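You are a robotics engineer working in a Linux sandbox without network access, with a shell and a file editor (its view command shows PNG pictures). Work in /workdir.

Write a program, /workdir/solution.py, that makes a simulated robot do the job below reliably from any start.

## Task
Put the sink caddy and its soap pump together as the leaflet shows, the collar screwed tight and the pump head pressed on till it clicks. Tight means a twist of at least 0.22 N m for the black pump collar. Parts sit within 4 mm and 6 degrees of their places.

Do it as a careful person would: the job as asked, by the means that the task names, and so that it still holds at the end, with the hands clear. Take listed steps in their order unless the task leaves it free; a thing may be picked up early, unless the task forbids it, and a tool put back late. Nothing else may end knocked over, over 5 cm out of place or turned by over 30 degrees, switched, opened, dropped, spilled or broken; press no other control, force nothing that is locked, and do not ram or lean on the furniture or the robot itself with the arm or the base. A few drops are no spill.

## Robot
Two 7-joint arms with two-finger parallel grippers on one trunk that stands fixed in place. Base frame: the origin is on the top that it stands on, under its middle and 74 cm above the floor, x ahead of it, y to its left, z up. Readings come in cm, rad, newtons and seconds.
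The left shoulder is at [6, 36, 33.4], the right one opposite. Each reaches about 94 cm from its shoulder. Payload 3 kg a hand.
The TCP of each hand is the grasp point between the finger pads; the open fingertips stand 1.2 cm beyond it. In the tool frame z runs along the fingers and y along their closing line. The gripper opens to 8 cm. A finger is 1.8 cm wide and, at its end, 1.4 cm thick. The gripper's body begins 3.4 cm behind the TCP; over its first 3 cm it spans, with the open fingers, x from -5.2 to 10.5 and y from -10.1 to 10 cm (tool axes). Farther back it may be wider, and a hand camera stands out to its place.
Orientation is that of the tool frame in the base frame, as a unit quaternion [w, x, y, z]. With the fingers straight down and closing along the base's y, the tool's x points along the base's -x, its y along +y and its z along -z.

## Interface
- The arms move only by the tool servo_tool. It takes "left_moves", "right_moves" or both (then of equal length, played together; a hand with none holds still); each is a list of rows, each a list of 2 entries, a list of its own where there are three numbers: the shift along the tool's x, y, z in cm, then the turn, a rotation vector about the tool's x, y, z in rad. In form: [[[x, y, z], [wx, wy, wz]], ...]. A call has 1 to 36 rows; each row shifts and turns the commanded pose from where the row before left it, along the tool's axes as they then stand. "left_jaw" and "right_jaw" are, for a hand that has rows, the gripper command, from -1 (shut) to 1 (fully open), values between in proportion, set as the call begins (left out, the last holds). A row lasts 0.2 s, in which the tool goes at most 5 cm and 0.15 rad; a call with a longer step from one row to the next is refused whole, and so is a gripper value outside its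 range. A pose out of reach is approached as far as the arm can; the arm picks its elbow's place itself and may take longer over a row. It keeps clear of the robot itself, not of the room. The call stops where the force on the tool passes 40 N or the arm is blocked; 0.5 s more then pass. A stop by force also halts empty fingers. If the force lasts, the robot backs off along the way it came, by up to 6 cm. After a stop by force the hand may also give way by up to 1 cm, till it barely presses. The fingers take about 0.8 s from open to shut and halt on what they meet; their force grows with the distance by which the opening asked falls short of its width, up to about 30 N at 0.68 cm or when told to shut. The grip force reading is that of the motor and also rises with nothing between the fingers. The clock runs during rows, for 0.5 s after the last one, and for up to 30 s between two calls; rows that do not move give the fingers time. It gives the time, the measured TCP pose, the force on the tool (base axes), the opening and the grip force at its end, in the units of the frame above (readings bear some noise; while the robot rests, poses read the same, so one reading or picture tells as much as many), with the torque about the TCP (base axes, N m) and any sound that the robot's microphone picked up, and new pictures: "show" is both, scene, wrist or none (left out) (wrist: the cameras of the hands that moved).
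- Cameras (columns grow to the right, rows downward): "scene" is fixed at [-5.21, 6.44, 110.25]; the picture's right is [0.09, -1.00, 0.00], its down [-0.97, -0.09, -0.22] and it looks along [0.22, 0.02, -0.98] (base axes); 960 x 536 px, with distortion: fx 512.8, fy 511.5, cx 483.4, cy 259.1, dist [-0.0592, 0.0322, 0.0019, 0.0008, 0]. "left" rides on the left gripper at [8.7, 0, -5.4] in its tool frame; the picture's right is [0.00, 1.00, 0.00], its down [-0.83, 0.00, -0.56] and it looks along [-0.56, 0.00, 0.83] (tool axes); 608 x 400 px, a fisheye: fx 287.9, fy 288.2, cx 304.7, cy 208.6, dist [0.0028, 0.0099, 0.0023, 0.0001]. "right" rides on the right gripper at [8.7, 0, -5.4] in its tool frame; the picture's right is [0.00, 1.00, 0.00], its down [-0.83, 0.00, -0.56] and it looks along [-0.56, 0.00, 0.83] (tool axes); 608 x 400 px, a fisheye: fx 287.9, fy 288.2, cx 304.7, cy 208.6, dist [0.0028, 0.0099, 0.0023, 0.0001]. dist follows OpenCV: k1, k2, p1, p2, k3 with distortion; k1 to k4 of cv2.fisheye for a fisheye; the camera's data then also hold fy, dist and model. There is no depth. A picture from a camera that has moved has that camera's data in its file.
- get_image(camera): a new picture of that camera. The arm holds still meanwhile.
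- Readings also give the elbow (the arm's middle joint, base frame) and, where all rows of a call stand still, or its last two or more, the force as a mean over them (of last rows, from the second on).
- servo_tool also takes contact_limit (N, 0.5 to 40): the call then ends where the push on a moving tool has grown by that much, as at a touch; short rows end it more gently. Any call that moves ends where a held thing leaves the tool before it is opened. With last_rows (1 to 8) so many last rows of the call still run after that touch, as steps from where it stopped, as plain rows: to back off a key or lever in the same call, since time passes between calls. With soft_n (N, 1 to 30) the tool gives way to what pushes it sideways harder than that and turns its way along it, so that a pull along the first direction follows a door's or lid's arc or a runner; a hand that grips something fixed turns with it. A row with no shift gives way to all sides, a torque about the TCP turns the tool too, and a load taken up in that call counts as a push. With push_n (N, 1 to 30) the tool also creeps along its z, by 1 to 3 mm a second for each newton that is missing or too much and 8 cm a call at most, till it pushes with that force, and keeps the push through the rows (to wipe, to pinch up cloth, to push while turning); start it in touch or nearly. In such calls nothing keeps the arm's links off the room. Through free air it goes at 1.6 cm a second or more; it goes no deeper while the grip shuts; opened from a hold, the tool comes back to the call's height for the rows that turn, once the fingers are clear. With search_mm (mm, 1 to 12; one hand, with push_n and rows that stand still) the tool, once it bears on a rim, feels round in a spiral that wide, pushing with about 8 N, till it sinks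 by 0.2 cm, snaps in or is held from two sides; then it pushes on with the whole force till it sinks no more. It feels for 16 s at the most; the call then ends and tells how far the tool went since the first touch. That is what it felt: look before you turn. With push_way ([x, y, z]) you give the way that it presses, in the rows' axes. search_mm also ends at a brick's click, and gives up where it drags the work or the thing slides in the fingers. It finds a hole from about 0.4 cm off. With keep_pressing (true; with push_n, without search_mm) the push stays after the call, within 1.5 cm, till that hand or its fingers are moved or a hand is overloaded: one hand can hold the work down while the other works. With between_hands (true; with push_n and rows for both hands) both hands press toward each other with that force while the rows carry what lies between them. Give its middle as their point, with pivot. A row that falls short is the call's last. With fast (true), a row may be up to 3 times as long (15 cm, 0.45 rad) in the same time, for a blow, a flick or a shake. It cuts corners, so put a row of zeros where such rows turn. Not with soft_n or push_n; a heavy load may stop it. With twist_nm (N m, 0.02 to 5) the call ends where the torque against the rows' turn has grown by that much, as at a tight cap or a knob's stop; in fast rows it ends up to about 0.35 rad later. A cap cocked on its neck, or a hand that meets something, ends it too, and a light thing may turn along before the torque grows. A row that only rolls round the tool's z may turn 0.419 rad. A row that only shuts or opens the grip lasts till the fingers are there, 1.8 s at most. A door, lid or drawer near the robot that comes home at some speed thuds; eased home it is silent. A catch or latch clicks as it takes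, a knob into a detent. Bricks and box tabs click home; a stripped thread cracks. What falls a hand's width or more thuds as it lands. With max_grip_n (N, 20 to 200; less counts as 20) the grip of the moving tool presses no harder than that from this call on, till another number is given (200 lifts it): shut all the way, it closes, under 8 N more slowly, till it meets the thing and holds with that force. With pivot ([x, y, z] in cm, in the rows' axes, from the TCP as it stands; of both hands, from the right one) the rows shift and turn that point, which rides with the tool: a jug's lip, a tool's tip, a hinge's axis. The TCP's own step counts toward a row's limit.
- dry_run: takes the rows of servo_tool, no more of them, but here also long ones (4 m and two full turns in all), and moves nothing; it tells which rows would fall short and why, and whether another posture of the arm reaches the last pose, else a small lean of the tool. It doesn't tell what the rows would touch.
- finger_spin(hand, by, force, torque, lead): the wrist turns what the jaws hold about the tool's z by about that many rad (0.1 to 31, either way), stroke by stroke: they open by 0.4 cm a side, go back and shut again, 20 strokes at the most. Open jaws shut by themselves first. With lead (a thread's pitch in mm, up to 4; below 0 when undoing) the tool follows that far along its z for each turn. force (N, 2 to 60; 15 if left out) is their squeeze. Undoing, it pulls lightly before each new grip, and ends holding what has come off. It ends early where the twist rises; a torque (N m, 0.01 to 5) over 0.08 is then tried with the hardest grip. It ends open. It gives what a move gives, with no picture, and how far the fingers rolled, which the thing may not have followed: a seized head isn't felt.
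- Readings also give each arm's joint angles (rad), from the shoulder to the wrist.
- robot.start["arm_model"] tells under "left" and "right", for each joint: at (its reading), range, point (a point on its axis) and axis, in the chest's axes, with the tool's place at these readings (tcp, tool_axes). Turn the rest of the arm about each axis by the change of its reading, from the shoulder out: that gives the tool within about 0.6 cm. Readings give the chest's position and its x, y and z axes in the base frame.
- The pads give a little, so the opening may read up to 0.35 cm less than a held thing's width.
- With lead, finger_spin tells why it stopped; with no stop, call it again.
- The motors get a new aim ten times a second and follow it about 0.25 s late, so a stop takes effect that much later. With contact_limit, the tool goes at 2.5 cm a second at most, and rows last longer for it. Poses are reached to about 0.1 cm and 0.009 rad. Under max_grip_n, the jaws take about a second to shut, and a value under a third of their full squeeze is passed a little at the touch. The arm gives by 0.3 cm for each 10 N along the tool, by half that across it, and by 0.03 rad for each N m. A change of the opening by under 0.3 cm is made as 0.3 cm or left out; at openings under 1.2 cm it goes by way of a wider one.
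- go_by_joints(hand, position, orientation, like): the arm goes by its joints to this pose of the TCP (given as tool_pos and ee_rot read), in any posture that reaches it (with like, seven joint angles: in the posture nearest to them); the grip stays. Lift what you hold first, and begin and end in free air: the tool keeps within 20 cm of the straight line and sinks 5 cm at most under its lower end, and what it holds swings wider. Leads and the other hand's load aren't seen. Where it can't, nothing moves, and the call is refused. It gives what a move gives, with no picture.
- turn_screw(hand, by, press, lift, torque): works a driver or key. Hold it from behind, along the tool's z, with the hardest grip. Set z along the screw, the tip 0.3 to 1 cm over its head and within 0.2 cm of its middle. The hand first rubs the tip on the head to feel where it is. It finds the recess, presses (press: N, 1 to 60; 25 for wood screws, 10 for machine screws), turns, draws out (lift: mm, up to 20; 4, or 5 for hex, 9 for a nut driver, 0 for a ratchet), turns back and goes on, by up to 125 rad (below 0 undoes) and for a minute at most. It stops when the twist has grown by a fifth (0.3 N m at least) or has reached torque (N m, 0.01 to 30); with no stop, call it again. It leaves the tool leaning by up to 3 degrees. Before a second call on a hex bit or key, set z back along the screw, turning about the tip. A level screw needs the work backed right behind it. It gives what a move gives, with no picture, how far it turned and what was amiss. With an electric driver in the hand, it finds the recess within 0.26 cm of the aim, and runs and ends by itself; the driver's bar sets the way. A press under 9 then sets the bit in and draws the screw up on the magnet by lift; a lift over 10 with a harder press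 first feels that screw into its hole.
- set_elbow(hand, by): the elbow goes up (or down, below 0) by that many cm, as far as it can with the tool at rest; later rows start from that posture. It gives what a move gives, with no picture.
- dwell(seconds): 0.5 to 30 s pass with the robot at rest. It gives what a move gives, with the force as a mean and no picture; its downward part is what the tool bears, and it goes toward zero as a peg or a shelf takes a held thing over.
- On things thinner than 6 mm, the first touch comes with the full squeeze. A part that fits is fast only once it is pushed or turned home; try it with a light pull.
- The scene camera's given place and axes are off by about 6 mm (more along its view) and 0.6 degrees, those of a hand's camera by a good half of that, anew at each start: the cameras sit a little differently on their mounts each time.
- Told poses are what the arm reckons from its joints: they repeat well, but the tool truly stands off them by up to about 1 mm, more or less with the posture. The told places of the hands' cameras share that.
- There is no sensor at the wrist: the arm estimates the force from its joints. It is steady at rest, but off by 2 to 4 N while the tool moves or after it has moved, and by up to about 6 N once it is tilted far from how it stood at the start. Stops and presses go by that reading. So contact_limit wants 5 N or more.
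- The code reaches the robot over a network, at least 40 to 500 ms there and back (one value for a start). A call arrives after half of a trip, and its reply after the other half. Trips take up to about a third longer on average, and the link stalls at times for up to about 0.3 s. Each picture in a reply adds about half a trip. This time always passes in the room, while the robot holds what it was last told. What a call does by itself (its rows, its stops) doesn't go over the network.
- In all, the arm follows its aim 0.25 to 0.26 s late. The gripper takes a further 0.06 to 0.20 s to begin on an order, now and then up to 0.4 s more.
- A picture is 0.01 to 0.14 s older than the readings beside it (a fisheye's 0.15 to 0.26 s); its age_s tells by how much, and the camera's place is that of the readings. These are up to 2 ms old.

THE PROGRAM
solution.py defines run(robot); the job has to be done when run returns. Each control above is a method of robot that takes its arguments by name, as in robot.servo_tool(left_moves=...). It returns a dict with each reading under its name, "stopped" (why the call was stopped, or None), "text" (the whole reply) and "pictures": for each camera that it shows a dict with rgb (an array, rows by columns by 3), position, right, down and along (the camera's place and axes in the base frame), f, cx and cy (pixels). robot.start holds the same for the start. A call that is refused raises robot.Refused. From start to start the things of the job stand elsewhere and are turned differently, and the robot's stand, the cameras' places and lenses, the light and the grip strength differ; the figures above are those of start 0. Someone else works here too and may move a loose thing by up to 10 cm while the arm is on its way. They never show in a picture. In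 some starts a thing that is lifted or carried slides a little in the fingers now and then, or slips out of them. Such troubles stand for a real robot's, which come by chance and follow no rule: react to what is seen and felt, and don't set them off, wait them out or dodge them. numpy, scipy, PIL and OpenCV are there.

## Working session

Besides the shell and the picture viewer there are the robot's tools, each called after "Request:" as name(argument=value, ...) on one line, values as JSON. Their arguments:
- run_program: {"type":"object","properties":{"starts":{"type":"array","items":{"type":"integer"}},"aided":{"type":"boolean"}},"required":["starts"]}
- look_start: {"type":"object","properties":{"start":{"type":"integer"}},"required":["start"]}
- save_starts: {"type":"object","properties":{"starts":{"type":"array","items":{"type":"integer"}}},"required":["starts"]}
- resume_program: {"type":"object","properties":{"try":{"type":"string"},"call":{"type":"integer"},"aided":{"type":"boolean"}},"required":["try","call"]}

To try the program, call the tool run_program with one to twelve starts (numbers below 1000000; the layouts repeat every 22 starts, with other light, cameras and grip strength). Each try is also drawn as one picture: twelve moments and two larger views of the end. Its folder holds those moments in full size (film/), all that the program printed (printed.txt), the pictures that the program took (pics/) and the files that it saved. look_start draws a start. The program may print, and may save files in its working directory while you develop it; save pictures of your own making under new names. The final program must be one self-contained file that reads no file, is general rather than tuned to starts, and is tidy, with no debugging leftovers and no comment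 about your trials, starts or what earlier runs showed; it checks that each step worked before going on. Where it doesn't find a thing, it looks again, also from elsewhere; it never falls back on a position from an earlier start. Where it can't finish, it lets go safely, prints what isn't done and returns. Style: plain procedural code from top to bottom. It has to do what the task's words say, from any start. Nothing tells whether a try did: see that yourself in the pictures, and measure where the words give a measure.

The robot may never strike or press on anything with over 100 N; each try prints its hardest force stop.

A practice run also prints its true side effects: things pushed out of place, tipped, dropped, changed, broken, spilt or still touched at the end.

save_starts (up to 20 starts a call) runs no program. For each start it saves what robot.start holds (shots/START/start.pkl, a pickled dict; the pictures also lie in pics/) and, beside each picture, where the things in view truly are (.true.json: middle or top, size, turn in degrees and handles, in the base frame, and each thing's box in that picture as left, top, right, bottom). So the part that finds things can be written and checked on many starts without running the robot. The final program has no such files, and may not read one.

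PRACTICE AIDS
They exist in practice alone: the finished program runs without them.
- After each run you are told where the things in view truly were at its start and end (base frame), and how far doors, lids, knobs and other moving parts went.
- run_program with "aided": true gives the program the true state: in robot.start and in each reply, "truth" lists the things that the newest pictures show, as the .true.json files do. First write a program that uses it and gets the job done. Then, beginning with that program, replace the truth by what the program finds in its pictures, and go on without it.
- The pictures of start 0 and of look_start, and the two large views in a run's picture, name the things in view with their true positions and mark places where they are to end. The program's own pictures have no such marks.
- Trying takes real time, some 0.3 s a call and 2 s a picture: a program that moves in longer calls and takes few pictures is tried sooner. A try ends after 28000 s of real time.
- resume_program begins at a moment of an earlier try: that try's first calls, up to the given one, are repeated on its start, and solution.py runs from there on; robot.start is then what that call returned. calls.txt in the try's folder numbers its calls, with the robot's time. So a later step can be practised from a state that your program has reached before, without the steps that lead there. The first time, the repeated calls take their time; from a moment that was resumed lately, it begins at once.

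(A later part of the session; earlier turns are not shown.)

```bash
cd /workdir; cat src/60_motion.py src/22_models.py
```

```text
# ---------------------------------------------------------------- moving

def joints_now(hand):
    return np.array(world.reply[hand + '_joint angles'])


def tool_now(hand):
    pose = shift(world.reply[hand + '_tool_pos'])
    pose[:3, :3] = Rotation.from_quat(np.roll(world.reply[hand + '_ee_rot'], -1)).as_matrix()
    return pose


def gap_now(hand):
    return world.reply[hand + '_finger_gap']


def force_now(hand):
    return np.array(world.reply[hand + '_contact_force'])


def held_by(hand):
    return [thing for thing in world.things.values() if thing.hand == hand]


def load_of(hand):
    """Points, in the tool's axes, on what the hand holds."""
    return next((moved(thing.pose, thing.rough.cloud[::3]) for thing in held_by(hand)), None)


def around(hand):
    """The obstacles that this hand has to keep clear of."""
    return obstacles([thing.name for thing in held_by(hand)])


def take_in(reply):
    world.reply = reply
    world.heard += str(reply.get('heard') or '')


def row_between(a, b):
    step = inverse(a) @ b
    return [step[:3, 3].tolist(), turn_of(step).tolist()]


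def servo(hand, goals, step=3.0, still=0, **options):
    """Straight moves of the tool through the goals; returns why it stopped short, or None."""
    poses = [world.aims[hand]]
    for goal in goals:
        start = poses[-1]
        count = pieces(max(np.linalg.norm(goal[:3, 3] - start[:3, 3]) / step,
                           np.linalg.norm(turn_of(inverse(start) @ goal)) / 0.12), 1)
        poses += [blend(start, goal, (k + 1) / count) for k in range(count)]
    poses += poses[-1:] * still
    if 'jaw' in options:
        options[hand + '_jaw'] = options.pop('jaw')
    for first in range(0, len(poses) - 1, 36):
        part = poses[first:first + 37]
        rows = [row_between(a, b) for a, b in zip(part, part[1:])]
        take_in(world.robot.servo_tool(**{hand + '_moves': rows}, **options))
        guided = 'push_n' in options or 'soft_n' in options
        world.aims[hand] = tool_now(hand) if world.reply['stopped'] or guided else part[-1]
        if world.reply['stopped']:
            return world.reply['stopped']
    return None


def glide(hand, goals, step=1.0, **options):
    """Straight moves that have to arrive, with nothing in their way."""
    stop = servo(hand, goals, step, **options)
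    for last in (False, True):
        miss = inverse(tool_now(hand)) @ goals[-1]
        if not stop and np.linalg.norm(miss[:3, 3]) < 0.3 and np.linalg.norm(turn_of(miss)) < 0.04:
            return
        world.aims[hand] = tool_now(hand)
        note('glide missed', hand, stop, miss[:3, 3], turn_of(miss), joints_now(hand), dev_text())  # DEV
        if stop or last:
            world.troubles.append((hand, goals[-1]))
            raise Trouble(f"the {hand} hand did not arrive ({stop or 'out of reach'})")
        stop = servo(hand, goals[-1:], step, **options)


def joint_line(a, b):
    return np.linspace(a, b, pieces(np.abs(b - a).max(), 0.05) + 1)


def route_room(hand, a, b, tree):
    """The least room along the joints' straight way from a to b, beyond what is asked for there."""
    line = joint_line(a, b)
    room = arm_room(hand, line, tree)
    if room.min() < min(0, room[0] - 0.3):
        return -1.0
    tools = tool_poses(hand, line)
    room = hand_room(tools, gap_now(hand), tree, load_of(hand))
    if held_by(hand):
        others = ball_places(OTHER[hand], joints_now(OTHER[hand]))[0]
        apart = [(cdist(moved(tool, load_of(hand)[::4]), others) - world.arms[OTHER[hand]].radius).min() for tool in tools]
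        room = np.minimum(room, apart)
    gone = np.linalg.norm(tools[:, :3, 3] - tools[0, :3, 3], axis=1) + 10 * np.abs(line - a).max(axis=1)
    left = np.linalg.norm(tools[:, :3, 3] - tools[-1, :3, 3], axis=1) + 10 * np.abs(line - b).max(axis=1)
    asked = np.minimum(2.5, np.minimum(room[0] - 0.25 + 0.1 * gone, room[-1] - 0.25 + 0.1 * left))
    return (room - asked).min()


def find_route(hand, goal, tree):
    """Postures that lead from where the arm is to the goal through free air (None: no way was found)."""
    start = joints_now(hand)
    if route_room(hand, start, goal, tree) >= 0:
        return [goal]
    arm, nodes = world.arms[hand], [start, goal]
    for joints in (start, (start + goal) / 2, goal):
        tool = tool_poses(hand, joints)[0]
        outward = unit((tool[:3, 3] - arm.point[0]) * [1, 1, 0])
        lifted = [shift(Z * up + outward * out) @ tool for up, out in ((5, 0), (12, 0), (22, 0), (12, 10), (12, -10), (22, 16))]
        found, reached = solve_joints(hand, np.array(lifted), joints, 25)
        nodes += list(found[reached])
    tried = {(0, 1): False}
    for spreads in ((0.25, 0.5), (0.15, 0.4, 0.8), (0.3, 0.6, 1.0)):
        for spread in spreads:
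            part = np.clip(world.random.uniform(-0.3, 1.3, (36, 1)), 0, 1)
            extra = start * part + goal * (1 - part) + world.random.normal(0, spread, (36, 7))
            extra = np.clip(extra - np.array([0, 1, 0, 1, 0, 0, 0]) * min(spread, 0.4), arm.low + 0.1, arm.high - 0.1)
            free = (arm_room(hand, extra, tree) > 1) & (hand_room(tool_poses(hand, extra), gap_now(hand), tree, load_of(hand)) > 3)
            nodes += list(extra[free])
        length = cdist(nodes, nodes) ** 1.2 + 0.5
        for (i, j), free in tried.items():
            length[i, j] = length[i, j] * 0.7 if free else np.inf
        for _ in range(150):
            before = dijkstra(length, indices=0, return_predecessors=True)[1]
            if before[1] < 0:
                break
            way = [1]
            while way[0] != 0:
                way.insert(0, before[way[0]])
            for i, j in zip(way, way[1:]):
                if (i, j) not in tried:
                    tried[i, j] = route_room(hand, nodes[i], nodes[j], tree) >= 0
                    length[i, j] = length[i, j] * 0.7 if tried[i, j] else np.inf
                if not tried[i, j]:
                    break
            else:
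                return [nodes[k] for k in way[1:]]
    return None


def go_leg(hand, joints, goal=None, tries=4):
    """One straight move of the joints: in halves where the tool would swing wide, in part by rows where it is refused."""
    start = joints_now(hand)
    tools = tool_poses(hand, joint_line(start, joints))
    places = tools[:, :3, 3]
    straight = np.linspace(places[0], places[-1], len(places))
    if np.linalg.norm(places - straight, axis=1).max() > 14 or places[:, 2].min() < straight[:, 2].min() - 3.5:
        go_leg(hand, (start + joints) / 2)
        return go_leg(hand, joints, goal)
    goal = tools[-1] if goal is None else goal
    try:
        take_in(world.robot.go_by_joints(hand=hand, position=goal[:3, 3].tolist(), like=joints.tolist(),
                                         orientation=np.roll(Rotation.from_matrix(goal[:3, :3]).as_quat(), 1).tolist()))
        world.aims[hand] = tool_now(hand) if world.reply['stopped'] else goal
    except world.robot.Refused as refusal:
        if tries == 0 or route_room(hand, start, joints, around(hand)) < -0.5:
            raise Trouble(f'the {hand} arm refused a move ({refusal})')
        if servo(hand, tools[2:len(tools) // tries + 2:2] if tries > 1 else [*tools[2::2], goal]) is None and tries > 1:
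            return go_leg(hand, joints, goal, tries - 1)
    if world.reply['stopped']:
        raise Trouble(f"the {hand} arm was stopped ({world.reply['stopped']})")


def travel(hand, goal, joints, first=True):
    """Take the tool through free air to the goal, which the arm reaches with these joint angles."""
    legs = find_route(hand, joints, around(hand))
    if legs is None and first and not world.parked[OTHER[hand]] and not held_by(OTHER[hand]):
        park(OTHER[hand], False)
        legs = find_route(hand, joints, around(hand))
    world.troubles.append((hand, goal))
    if legs is None:
        raise Trouble(f'no free way for the {hand} arm')
    world.parked[hand] = False
    for leg in legs[:-1]:
        go_leg(hand, leg)
    go_leg(hand, joints, goal)
    if np.linalg.norm((tool_now(hand) - goal)[:3, 3]) > 0.3:
        world.aims[hand] = tool_now(hand)
        glide(hand, [goal])
    world.troubles.pop()


def park(hand, first=True):
    if not world.parked[hand]:
        rest = world.arms[hand].rest
        travel(hand, tool_poses(hand, rest)[0], rest, first)
        world.parked[hand] = True


def make_way(hand, joints):
    """Park the other arm if it is near any of these postures."""
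    if not held_by(OTHER[hand]) and arms_apart(hand, ball_places(hand, joints), joints_now(OTHER[hand])).min() < 2:
        park(OTHER[hand])


def set_jaws(hand, gap, **options):
    if gap == 0 or abs(gap_now(hand) - gap) > 0.25:
        servo(hand, [], still=1, jaw=float(np.clip(gap / 4 - 1, -1, 1)), **options)


def take_view(camera):
    view = make_view(world.robot.get_image(camera=camera)['pictures'][camera], camera if camera in HANDS else None)
    dev_view(view)  # DEV
    return view


def wake(robot):
    world.robot, world.reply, world.things, world.random = robot, robot.start, {}, np.random.default_rng(1)
    world.arms = {hand: make_arm(hand, robot.start) for hand in HANDS}
    world.aims = {hand: tool_now(hand) for hand in HANDS}
    world.lenses = {hand: inverse(tool_now(hand)) @ told_camera(robot.start['pictures'][hand]) for hand in HANDS}
    world.mounts = {hand: np.eye(4) for hand in HANDS}
    world.whites = {camera: [] for camera in (None, *HANDS)}
    world.samples = {hand: variant(make_view(robot.start['pictures'][hand], hand), slopes=None) for hand in HANDS}
    world.parked, world.heard = {hand: False for hand in HANDS}, ''
    world.troubles, world.doubts, world.decoys, world.built = [], [], [], []
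    world.origin, world.floor, world.lowest = np.array([28.0, -5.0, 0.0]), 26.0, 26.0


COLOURS = ('pale', 'blue', 'green', 'orange', 'wood', 'gold', 'red', 'black', 'steel', 'glint', 'stone')
BOARD_TOP, BASE_TOP = 0.8, 2.4
D = dict(yr0=0.9, yr2=1.09, yz2=11.625, qi=0.604, qr=0.692, q0=0.052, q1=2.115, kh2=2.179, kr2=1.612, hh2=2.123, hr2=1.105,
         hz1=1.752, hl1=4.357, hz3=1.594, ow=0.692, oh=12.949, rr0=0.28, rz=0.35, rt=20.141, gw=2.796, gl=4.009, gh=1.314, sy=3.627,
         w0=2.196, w6=1.9, wz6=4.0, w7=1.603, wz7=5.521, ew=1.902, el=3.11, eh=2.574, er=0.379, Px=13.734, Py=11.434, ax=8.531,
         ay=-7.186, ar=0.765, ax1=1.003, ay1=-6.967, ar1=1.138, az1=1.511, ax2=-2.984, ay2=-0.473, ar2=1.131, az2=1.568, ax3=-2.964, ay3=6.2,
         ar3=0.75, az3=2.098, tx=1.68, ty=5.492, tcx=9.457, tcy=3.02, vx=0.385, vy=1.371, vz=2.813, vcy=-8.053, vx1=4.955, vx2=-7.066,
         by=9.802, bx=-1.413, bh=2.885, bz=0.731, gx=-1.815, gy=0.777, ghx=2.924, ghy=4.126, gz=1.877, cx=-1.804, cy=-8.819, cr=2.895,
         cz=0.974, sx=3.813, sy1=4.507, sy2=-11.521, sh=0.73, sz=0.333, Bx=5.679, By=14.0, Bz=2.4, bw=2.805, bt=10.005, bc=0.494,
         nr=1.472, ni=1.131, nz=11.578, tr=0.365, tz=6.535, yr=1.09, fz0=10.55, fz1=10.824, fr=1.5, yi=0.744, yz=11.774, pr=0.718,
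         pz=0.894, ps=0.455, ph=4.281, kr=1.896, kh=2.783, ki=0.5, hr=1.311, hh=2.333, hsr=0.348, hz=1.72, hl=4.02, hl2=4.704,
         hz2=1.12, oz=11.607, orr=0.567, rr=0.49, rl=18.524, rk=0.849, ur=2.833, ui=2.467, uh=3.992, uf=0.383, sw=0.396, sp=0.586,
         w1=2.133, wz1=2.824, w2=2.333, wz2=3.674, w3=1.313, wz3=4.491, w4=1.674, wz4=6.502, w5=1.315, wz5=7.112)


def make_shape(name, step):
    """The thing's shape, sampled about every step cm; it stands on z = 0."""
    d = Record(**D)
    if name == 'base':
        holes = [(d.bx, d.by, d.bh, d.bh, d.bz), (d.gx, d.gy, d.ghx, d.ghy, d.gz),
                 (d.sx, d.sy1, d.sh, d.sh, d.sz), (d.sx, d.sy2, d.sh, d.sh, d.sz)]
        hollows = [prism([(x + 0.01, y + 0.01, 0, d.Bz), (x, y, 0, d.Bz), (x, y, 0, floor), (0, 0, 0, floor)], 'green', step, shift(cx, cy, 0))
                   for cx, cy, x, y, floor in holes]
        return joined(prism([(0, 0, 0, 0), (d.Bx, d.By, 0, 0), (d.Bx, d.By, 0, d.Bz), (d.Bx - 0.01, d.By - 0.01, 0, d.Bz)], 'green', step),
                      lathe([(d.cr * 1.42, d.Bz), (d.cr, d.Bz), (d.cr, d.cz), (0, d.cz)], 'green', step, shift(d.cx, d.cy, 0)), *hollows,
                      *lid(d.Bx, d.By, d.Bz, holes + [(d.cx, d.cy, d.cr, d.cr)], 'green', step))
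    if name == 'bottle':
        return joined(pebble(d.bw, d.bw, d.bt, d.bc, 'pale', step),
                      lathe([(d.nr, d.bt), (d.nr, d.nz), (d.ni, d.nz), (d.ni, d.bt)], 'pale', step))
    if name == 'barrel':
        return joined(lathe([(0, 0), (d.tr, 0), (d.tr, d.tz), (d.yr0, d.tz), (d.yr, d.tz + 0.2), (d.yr, d.fz0), (d.fr, d.fz0), (d.fr, d.fz1), (d.yr2, d.fz1),
                             (d.yr2, d.yz), (d.yi + 0.1, d.yz), (d.yi, d.yz2), (d.yi, 7)], 'pale', step))
    if name == 'ball':
        radius, rings = (0.68, 13) if step < 0.35 else (0.64, 7)
        return joined(lathe([(radius * np.sin(a), 0.7 - radius * np.cos(a)) for a in np.linspace(0, np.pi, rings)], 'glint', step))
    if name == 'spring':
        return joined(lathe([(d.qi, 0.1), (d.qr, d.q0), (d.qr, d.q1), (d.qi, d.q1), (d.qi, 0.1)], 'gold', step))
    if name == 'plunger':
        return joined(lathe([(0, 0), (d.pr, 0), (d.pr, d.pz), (0, d.pz)], 'red', step),
                      lathe([(d.ps, d.pz), (d.ps, d.ph), (0, d.ph)], 'steel', step))
    if name == 'collar':
        return joined(lathe([(1.5, 2), (1.5, 0), (d.kr, 0), (d.kr, d.kh2), (d.kr2, d.kh), (d.ki, d.kh), (d.ki, 2)], 'black', step))
    if name == 'head':
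        return joined(lathe([(0, 0), (d.hr, 0), (d.hr, d.hh2), (d.hr2, d.hh), (0, d.hh)], 'steel', step),
                      pipe([[-d.hr, 0, d.hz], [-d.hl, 0, d.hz1], [-d.hl1, 0, d.hz3], [-d.hl2, 0, d.hz2]], d.hsr, 'steel', step))
    if name == 'post':
        return joined(block(d.ow, d.ow, 0, d.oh, 'wood', step),
                      lathe([(0.69, 0.71), (d.orr, 0.71), (d.orr, -0.71), (0.69, -0.71)], 'wood', step, shift(0, 0, d.oz) @ turn(X * np.pi / 2)))
    if name == 'rail':
        return joined(lathe([(0, 0), (d.rr0, 0), (d.rr, d.rz), (d.rr, d.rl)], 'steel', step),
                      lathe([(0, d.rl), (d.rk, d.rl), (d.rk, d.rt - 0.15), (d.rk - 0.15, d.rt), (0, d.rt)], 'black', step))
    if name == 'cup':
        return joined(lathe([(0, 0), (d.ur, 0), (d.ur, d.uh), (d.ui, d.uh), (d.ui, d.uf), (0, d.uf)], 'orange', step))
    if name == 'grid':
        return joined(block(d.gw, d.gl, 0, d.sp, 'wood', step),
                      *[block(d.gw, d.sw, d.sp, d.gh, 'wood', step, shift(0, y, 0)) for y in np.linspace(-d.sy, d.sy, 5)])
    if name == 'brush':
        return joined(lathe([(0, 0), (d.w0, 0), (d.w1, d.wz1), (d.w2, d.wz1), (d.w2, d.wz2), (d.w6, d.wz6), (d.w3, d.wz3), (d.w7, d.wz7), (d.w4, d.wz4), (d.w5, d.wz5), (0, d.wz5)], 'wood', step))
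    if name == 'stone':
        return joined(pebble(d.ew, d.el, d.eh, d.er, 'stone', step))
    if name in ('pump board', 'caddy board'):
        plate = block(d.Px, d.Py, 0, BOARD_TOP, 'blue', step)
        plate.triangles = plate.triangles[:0]
    if name == 'pump board':
        return joined(plate, *[lathe([(r, BOARD_TOP), (r, z), (r - 0.3, z), (r - 0.3, BOARD_TOP)], 'blue', step, shift(x, y, 0))
                               for x, y, r, z in ((d.ax, d.ay, d.ar, 5), (d.ax1, d.ay1, d.ar1, d.az1), (d.ax2, d.ay2, d.ar2, d.az2), (d.ax3, d.ay3, d.ar3, d.az3))])
    if name == 'caddy board':
        return joined(plate, block(d.tx, d.ty, BOARD_TOP, 2.8, 'blue', step, shift(d.tcx, d.tcy, 0)),
                      *[block(d.vx, d.vy, BOARD_TOP, d.vz, 'blue', step, shift(x, d.vcy, 0)) for x in (d.vx1, d.vx2)])
    if name == 'leaflet':
        sides = [skin([[[0, y, 0], [19.2, y, 0]], [[19.1, y, 26], [19.2, y, 26]]], 'pale', step, False) for y in (-20.5, 20.5)]
        sheet = joined(block(0.2, 21, 0, 32.7, 'pale', step, turn(Y * 0.63)))
        return variant(sheet, cloud=joined(sheet, *sides).cloud)


def pipe(path, radius, colour, step):
    """A round bar along a path in the x-z plane, closed at its end."""
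    angle = (np.arange(16 if step < 0.35 else 8) + 0.5)[:, None] * np.pi / (8 if step < 0.35 else 4)
    rings = [point + radius * (np.cos(angle) * Y + np.sin(angle) * np.cross(way, Y))
             for point, way in zip(np.array(path), unit(np.gradient(path, axis=0)))]
    return skin(rings + [rings[0] * 0 + path[-1]], colour, step)


def variant(thing, **changes):
    return Record(**{**vars(thing), **changes})


def pose_of(thing):
    return thing.pose if thing.hand is None else tool_now(thing.hand) @ thing.pose


def middle_of(thing):
    return moved(pose_of(thing), thing.shape.middle)


def make_thing(name, pose):
    kind = name.rstrip(' 12')
    if kind not in SHAPES:
        fine, rough = (0.5, 1.5) if kind in ('pump board', 'caddy board', 'leaflet') else (0.25, 0.6)
        SHAPES[kind] = make_shape(kind, fine), make_shape(kind, rough)
    return Record(name=name, kind=kind, shape=SHAPES[kind][0], rough=SHAPES[kind][1], pose=pose, hand=None, belief=0.0)


SHAPES = {}
```

```bash
cd /workdir; cat src/40_see.py
```

```text
# ---------------------------------------------------------------- finding things

SURE = 0.45
BOARDS = ('pump board', 'caddy board')
FURNITURE = ('base', *BOARDS, 'leaflet')
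LEVELS = {**{name: [(0, 0, D['Px'], D['Py'], BOARD_TOP)] for name in BOARDS},
          'base': [(0, 0, D['Bx'], D['By'], BASE_TOP), (D['bx'], D['by'], D['bh'], D['bh'], 0.63),
                   (D['gx'], D['gy'], D['ghx'], D['ghy'], D['gz']), (D['cx'], D['cy'], 2.6, 2.6, 1.1)]}
# For each kind: the colour that gives it away, the height at which that shows, and the ways in which it can rest
# (how it is tipped, how it is rolled before that, and how many times it looks the same in a turn on the table).
LOOKS = {
    'base': ('green', 2.4, []), 'pump board': ('blue', 0.8, []), 'caddy board': ('blue', 0.8, []),
    'bottle': ('pale', 5, [(0, 0, 4), (90, 0, 1)]),
    'barrel': ('pale', 1.2, [(88, 0, 1)]),
    'ball': ('glint', 1.0, [(0, 0, 0)]),
    'spring': ('gold', 1.0, [(0, 0, 0), (90, 0, 2)]),
    'plunger': ('red', 0.6, [(0, 0, 0), (94, 0, 1)]),
    'collar': ('black', 1.8, [(0, 0, 0), (180, 0, 0), (90, 0, 1)]),
    'head': ('steel', 1.7, [(0, 0, 1), (180, 0, 1)]),
    'post': ('wood', 1.0, [(90, 0, 2)]),
    'rail': ('steel', 0.7, [(89, 0, 1)]),
    'cup': ('orange', 2.5, [(0, 0, 0), (180, 0, 0), (90, 0, 1)]),
    'grid': ('wood', 1.2, [(0, 0, 2), (180, 0, 2)]),
    'brush': ('wood', 3.5, [(0, 0, 0), (93, 0, 1)]),
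    'stone': ('stone', 2.0, [(0, 0, 2), (90, 0, 2)])}


def ways_to_rest(thing):
    return [(turn(Y * tip * DEG) @ turn(Z * roll * DEG), count) for tip, roll, count in LOOKS[thing.kind][2]]


def ground(points):
    """The height of the table, a board or the base under each point."""
    height = np.zeros(len(points))
    for name, levels in LEVELS.items():
        if name in world.things:
            local = moved(inverse(world.things[name].pose), points)[:, :2]
            for x, y, half_x, half_y, z in levels:
                height[(np.abs(local - [x, y]) < [half_x, half_y]).all(axis=1)] = z
    return height


def on_table(points):
    """Which points are over the free part of the table."""
    x, y = (points - world.origin)[:, :2].T
    feet = [([-1, 0], 9.5)] + [(world.arms[hand].point[0, :2] - [2, 0], 10.5) for hand in HANDS]
    free = np.all([np.linalg.norm(points[:, :2] - middle, axis=1) > radius for middle, radius in feet], axis=0)
    return free & (np.abs(y) < 58) & (x < 32) & (points[:, 0] > -3)


def square(reach, step):
    """Level offsets on a square grid."""
    line = np.linspace(-reach, reach, 2 * int(round(reach / step)) + 1)
    return np.stack(np.meshgrid(line, line, 0.0, indexing='ij'), axis=-1).reshape(-1, 3)


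def settle(thing, pose):
    """The pose in which the thing comes to rest when it is set down like this."""
    for reach in (0.36, 0.08, 0.015, 0.003):
        points = moved(pose, thing.shape.cloud)
        foot = np.append(moved(pose, thing.shape.weight)[:2], points[:, 2].min())
        points = points[points[:, 2] < foot[2] + 1.5]
        slopes = square(reach, reach / 4)
        lifts = (ground(points) - points[:, 2] - slopes @ (points - foot).T).max(axis=1)
        best = (lifts + 0.02 * np.linalg.norm(slopes, axis=1)).argmin()
        pose = shift(Z * lifts[best]) @ turn_about(foot, np.cross(slopes[best], Z)) @ pose
    return pose


def rests_near(thing, pose, reach):
    """The different rests that the thing finds when it is set down like this, give or take reach."""
    found, near = [], np.array([[0, 0, 0], X, -X, Y, -Y])
    spot = moved(pose, thing.shape.weight)
    for offset in near * reach if np.ptp(ground(spot + near * (reach + thing.shape.radius))) else near[:1]:
        rest = shift(-offset) @ settle(thing, shift(offset) @ pose)
        if all(abs(rest[2, 3] - other[2, 3]) > 0.3 or angle_between(rest[:3, 2], other[:3, 2]) > 0.1 for other in found):
            found.append(rest)
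    return found


def rest_poses(thing, spot):
    """For each way in which the thing may rest, its poses at about this spot."""
    step = np.clip(50 / thing.shape.radius, 3, 22)
    if thing.kind in FURNITURE:
        return [[shift(spot * [1, 1, 0]) @ turn(Z * yaw * DEG) @ shift(-thing.shape.middle * [1, 1, 0]) for yaw in np.arange(-7, 8) * step]]
    ways = []
    for lying, count in ways_to_rest(thing):
        ways.append([])
        for yaw in np.linspace(0, 360 / count, pieces(360 / count, step), endpoint=False) if count else [0]:
            pose = shift(spot) @ turn(Z * yaw * DEG) @ lying @ shift(-thing.shape.weight)
            ways[-1] += rests_near(thing, pose, 0.5 + thing.shape.radius / 4)
    return ways


def known_pixels(view, but):
    """The pixels that show things already found; of the boards and the base, only their edges."""
    mask = np.zeros(view.image.shape[:2], np.uint8)
    for thing in world.things.values():
        pose = parent_pose(thing, view) @ thing.pose
        if thing.name in LEVELS:
            for spot in project(view, moved(pose, thing.shape.edges[:, 0])).astype(int).tolist():
                cv2.circle(mask, spot, 3, 1, -1)
        elif thing.name != but:
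            spots = project(view, moved(pose, thing.rough.cloud))
            spots = spots[in_picture(view, spots, -30)].astype(np.int32)
            if len(spots):
                cv2.fillConvexPoly(mask, cv2.convexHull(spots), 1)
    return cv2.dilate(mask, np.ones((3, 3), np.uint8))


def hints(thing, views, centre, reach):
    """Places, the likeliest first, where the views show the thing's colour with edges that nothing known accounts for."""
    colour, height, _ = LOOKS[thing.kind]
    spots = square(reach, 0.5) + centre * [1, 1, 0]
    side, width = int(np.sqrt(len(spots))), 1.5 if colour == 'red' else min(thing.shape.radius * 0.8, 9)
    spots[:, 2] = ground(spots) + height
    total = weight = 0
    for view in views:
        evidence = blur(view.colours[colour], 1.5)
        if colour in ('pale', 'steel', 'wood', 'gold'):
            evidence *= blur(np.linalg.norm(stroke_map(view), axis=2), 2)
        where = project(view, spots)
        eye = camera_pose(view)[:3, 3]
        seen = in_picture(view, where) & (sample(known_pixels(view, thing.name), where) == 0)
        seen &= on_table(spots + (spots - eye) * (spots[:, 2] / np.maximum(eye[2] - spots[:, 2], 1))[:, None])
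        seen[seen] = ~behind_robot(spots[seen], eye, view)
        share = blur(seen.reshape(side, side), width)
        total += np.sqrt(blur((sample(evidence, where) * seen).reshape(side, side), width) * share)
        weight += share
    free = on_table(spots)
    for name, decoy in world.decoys:
        free &= (name != thing.name) | (np.linalg.norm((spots - decoy)[:, :2], axis=1) > 2)
    heat = total / (weight + 1) * free.reshape(side, side)
    peaks = np.flatnonzero((heat == cv2.dilate(heat, np.ones((7, 7), np.uint8))) & (heat > max(0.02, 0.3 * heat.max())))
    return spots[peaks[np.argsort(-heat.ravel()[peaks])]]


def painted(thing, view, blockers):
    """Points on the thing's faces that the view should show, their colours and their shares of the picture."""
    faces = thing.shape.faces[::1 + len(thing.shape.faces) // 150]
    points = moved(thing.pose, faces[:, :3])
    toward = unit(camera_pose(view)[:3, 3] - points)
    share = np.sum(toward @ thing.pose[:3, :3] * faces[:, 3:6], axis=1) * faces[:, 6]
    keep = np.flatnonzero(share > 0.2 * faces[:, 6])
    keep = keep[in_sight(points[keep] + 0.15 * toward[keep], view, blockers)]
    return points[keep], faces[keep, 7].astype(int), share[keep]


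def colour_share(thing, views, offsets, blockers):
    """How much of the thing has the right colour in the views, when it is shifted by each offset; its rarest colour counts most."""
    good, area = np.zeros((len(COLOURS), len(offsets))), np.zeros(len(COLOURS))
    for view in views:
        points, colours, share = painted(thing, view, blockers)
        for k in np.unique(colours):
            where = project(view, points[colours == k] + offsets[:, None])
            good[k] += sample(view.colours[COLOURS[k]], where) @ share[colours == k]
            area[k] += share[colours == k].sum()
    return (good[area > 0] / area[area > 0, None]).min(axis=0) if area.any() else good[0]


def stroke_share(thing, views, offsets, blockers):
    """How well the thing's outline follows the views' edges, when it is shifted by each offset."""
    good, length = np.zeros(len(offsets)), 40.0
    for view in views:
        place, span, _ = outline(variant(thing, shape=thing.rough), view, blockers)
        points = moved(thing.pose, place)
        stretch = (project(view, moved(thing.pose, place + span * 0.1)) - project(view, points)) * 10
        (u, v), size = unit(stretch).T, np.linalg.norm(stretch, axis=1)
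        arrows = sample(view.wide, project(view, points + offsets[:, None]))
        good += arrows[..., 0] @ ((v * v - u * u) * size) - arrows[..., 1] @ (2 * u * v * size)
        length += size.sum()
    return good / length


def prepare(thing, views):
    """Give the views the maps that a search for the thing needs."""
    for view in views:
        view.colours = {COLOURS[k]: colour_map(view, COLOURS[k]) for k in np.unique(thing.shape.faces[:, 7]).astype(int)}
        width = 1.8 + thing.shape.radius / 8
        view.wide = blur(stroke_map(view), width) * width * 1.5


def belief(thing, views):
    """From 0 to 1, how well the views bear out that the thing is where it is thought to be."""
    edges, colour = edge_support(thing, views)[0], colour_share(thing, views, np.zeros((1, 3)), with_neighbours([thing]))[0]
    return np.sqrt(edges) * colour * 1.3 if thing.kind == 'ball' else edges * np.sqrt(min(1, colour * (1 + 2 * (thing.kind == 'plunger'))))


def find_hole(post, views, lead=0):
    """Of the poses in which a post fills the same room, take the one that has its hole where the views show it."""
    flips = (0, np.pi) if abs(post.pose[2, 2]) < 0.7 else (0,)
    poses = [post.pose @ turn_about(post.shape.middle, Y * flip) @ turn(Z * roll) for flip in flips for roll in (0, np.pi / 2)]
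    scores = [(lambda share, length: (share - 0.3) * length)(*edge_support(variant(post, pose=pose), views)) for pose in poses]
    note('  hole', np.array(scores))  # DEV
    post.pose = poses[np.argmax(scores) * (max(scores) > scores[0] + lead)]


def fit_resting(thing, views, reaches):
    """Fit a thing that may rest aslant, then as it would come to rest there; the belief in the better fit is returned."""
    fits, starts = [], [thing.pose]
    if thing.kind not in FURNITURE:
        adjust([thing], views, [loosen_thing(thing, [0.7, 0.7, 0.2, 0.1, 0.1, 0.2])], reaches)
        fits.append((belief(thing, views) * 0.85, thing.pose))
        middle = moved(thing.pose, thing.shape.middle)
        starts = [shift((middle - moved(rest, thing.shape.middle)) * [1, 1, 0]) @ rest for rest in rests_near(thing, thing.pose, 0.6)
                  if angle_between(rest[:3, 2], thing.pose[:3, 2]) < 0.16 or thing.kind == 'ball']
    for thing.pose in starts:
        lean = 0.003 if np.abs(thing.pose[2, :3]).max() > 0.999 else 0.02
        adjust([thing], views, [loosen_thing(thing, [0.7, 0.7, 0.03, lean, lean, 0.1])], reaches)
        fits.append((belief(thing, views), thing.pose))
    best, thing.pose = max(fits, key=lambda entry: entry[0])
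    if thing.kind == 'post':
        find_hole(thing, views)
    return best


def overlaps(thing):
    """Whether the thing would stand inside one that is already found."""
    points = moved(thing.pose, thing.rough.cloud)
    others = obstacles([thing.name, *LEVELS])
    return np.mean(others.query(points, distance_upper_bound=0.4)[0] < 0.4) > 0.2


def best_views(views, spot, count):
    """Some views, from different sides, that show the spot from near."""
    around = spot + np.vstack([np.eye(3), -np.eye(3)[:2]]) * 1.5 + Z * 0.5
    rays = np.array([spot - camera_pose(view)[:3, 3] for view in views])
    worth = np.array([in_sight(around, view, world.things.values()).mean() * view.focal[0] for view in views])
    worth /= np.maximum(np.linalg.norm(rays, axis=1), 25)
    chosen = []
    while len(chosen) < count and worth.max() > 0.8:
        chosen.append(worth.argmax())
        worth *= np.minimum(1, 0.5 + angle_between(rays, rays[chosen[-1]]))
        worth[chosen] = 0
    return [views[k] for k in chosen]


def match_at(thing, views, ways, offsets):
    """Try the thing's poses, each shifted by these offsets; it is left in the best, and the belief in that is returned."""
    tries = []
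    for rank, poses in enumerate(ways):
        found = []
        for thing.pose in poses:
            blockers = with_neighbours([thing])
            scores = stroke_share(thing, views, offsets, blockers)
            found.append((scores.max(), scores, thing.pose))
        found.sort(key=lambda entry: -entry[0])
        for _, scores, thing.pose in found[:4]:
            top = np.argsort(-scores)[:16]
            scores = scores[top] * (0.2 + colour_share(thing, views[:2], offsets[top], blockers))
            tries.append((scores.max() * (0.88 if rank else 1), rank, shift(offsets[top[scores.argmax()]]) @ thing.pose))
    tries.sort(key=lambda entry: -entry[0])
    results, ranks = [(0.0, thing.pose)], []
    for score, rank, thing.pose in tries:
        if score > max(0.02 if thing.kind == 'ball' else 0.05, 0.7 * tries[0][0]) and ranks.count(rank) < 2:
            score = fit_resting(thing, views, (6, 4, 2.5, 1.5) if thing.shape.radius > 5 else (4, 2.5, 1.5))
            results.append((score * (0.88 if rank else 1) * (not overlaps(thing)), thing.pose))
            ranks.append(rank)
    best, thing.pose = max(results, key=lambda entry: entry[0])
    return best


def perches(kind):
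    """The poses in which the boards' holders keep a thing of this kind."""
    board, poses = {'barrel': ('pump board', [shift(D['ax'], D['ay'], BOARD_TOP)]),
                    'post': ('caddy board', [shift(9.5, y, 1) @ turn(Z * np.pi / 2) for y in (6.2, -0.2)]),
                    'rail': ('caddy board', [shift(-1.5 + side * 10.07, -8.1, 2.7) @ turn(-Y * side * np.pi / 2) for side in (1, -1)])
                    }.get(kind, (None, []))
    return [world.things[board].pose @ pose for pose in poses]


def search(name, views, centre, reach, guess=None):
    """Look for the thing in its holder and in the guessed pose, then within reach of the centre; the likeliest find is returned."""
    world.things.pop(name, None)
    thing = make_thing(name, shift(centre))
    prepare(thing, views)
    finds = [(0.0, thing.pose)]

    def likeliest():
        return max(finds, key=lambda entry: entry[0])

    for thing.pose in perches(thing.kind):
        chosen = best_views(views, middle_of(thing), 4)
        if chosen and not overlaps(thing) and np.abs(middle_of(thing) - centre)[:2].max() < reach + 1:
            adjust([thing], chosen, [loosen_thing(thing, [0.2, 0.2, 0.03, 0.01, 0.01, 0.02])], (4, 2.5, 1.5))
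            finds.append((belief(thing, chosen) * 1.15, thing.pose))
            note('  perch', name, finds[-1][0], middle_of(thing), len(chosen))  # DEV
    if guess is not None and likeliest()[0] < SURE:
        thing.pose = guess
        chosen = best_views(views, middle_of(thing), 4)
        finds.append((fit_resting(thing, chosen, (6, 4, 2.5, 1.5)) * 0.9 if chosen else 0.0, thing.pose))
    span = 0.7 + thing.shape.radius * (0.75 if name in ('bottle', *FURNITURE) else 0.5)
    for spot in hints(thing, views, centre, reach)[:6] if likeliest()[0] < SURE else []:
        chosen = best_views(views, spot, 4)
        if chosen and likeliest()[0] < SURE:
            finds.append((match_at(thing, chosen, rest_poses(thing, spot), square(span, 0.28 + span / 30)), thing.pose))
            note('  try', name, spot, finds[-1][0], middle_of(thing), len(chosen))  # DEV
    thing.belief, thing.pose = likeliest()
    note('search', name, thing.belief, middle_of(thing), angle_between(thing.pose[:3, 2], Z) / DEG, 'TRUE', tr(name))  # DEV
    return thing
```

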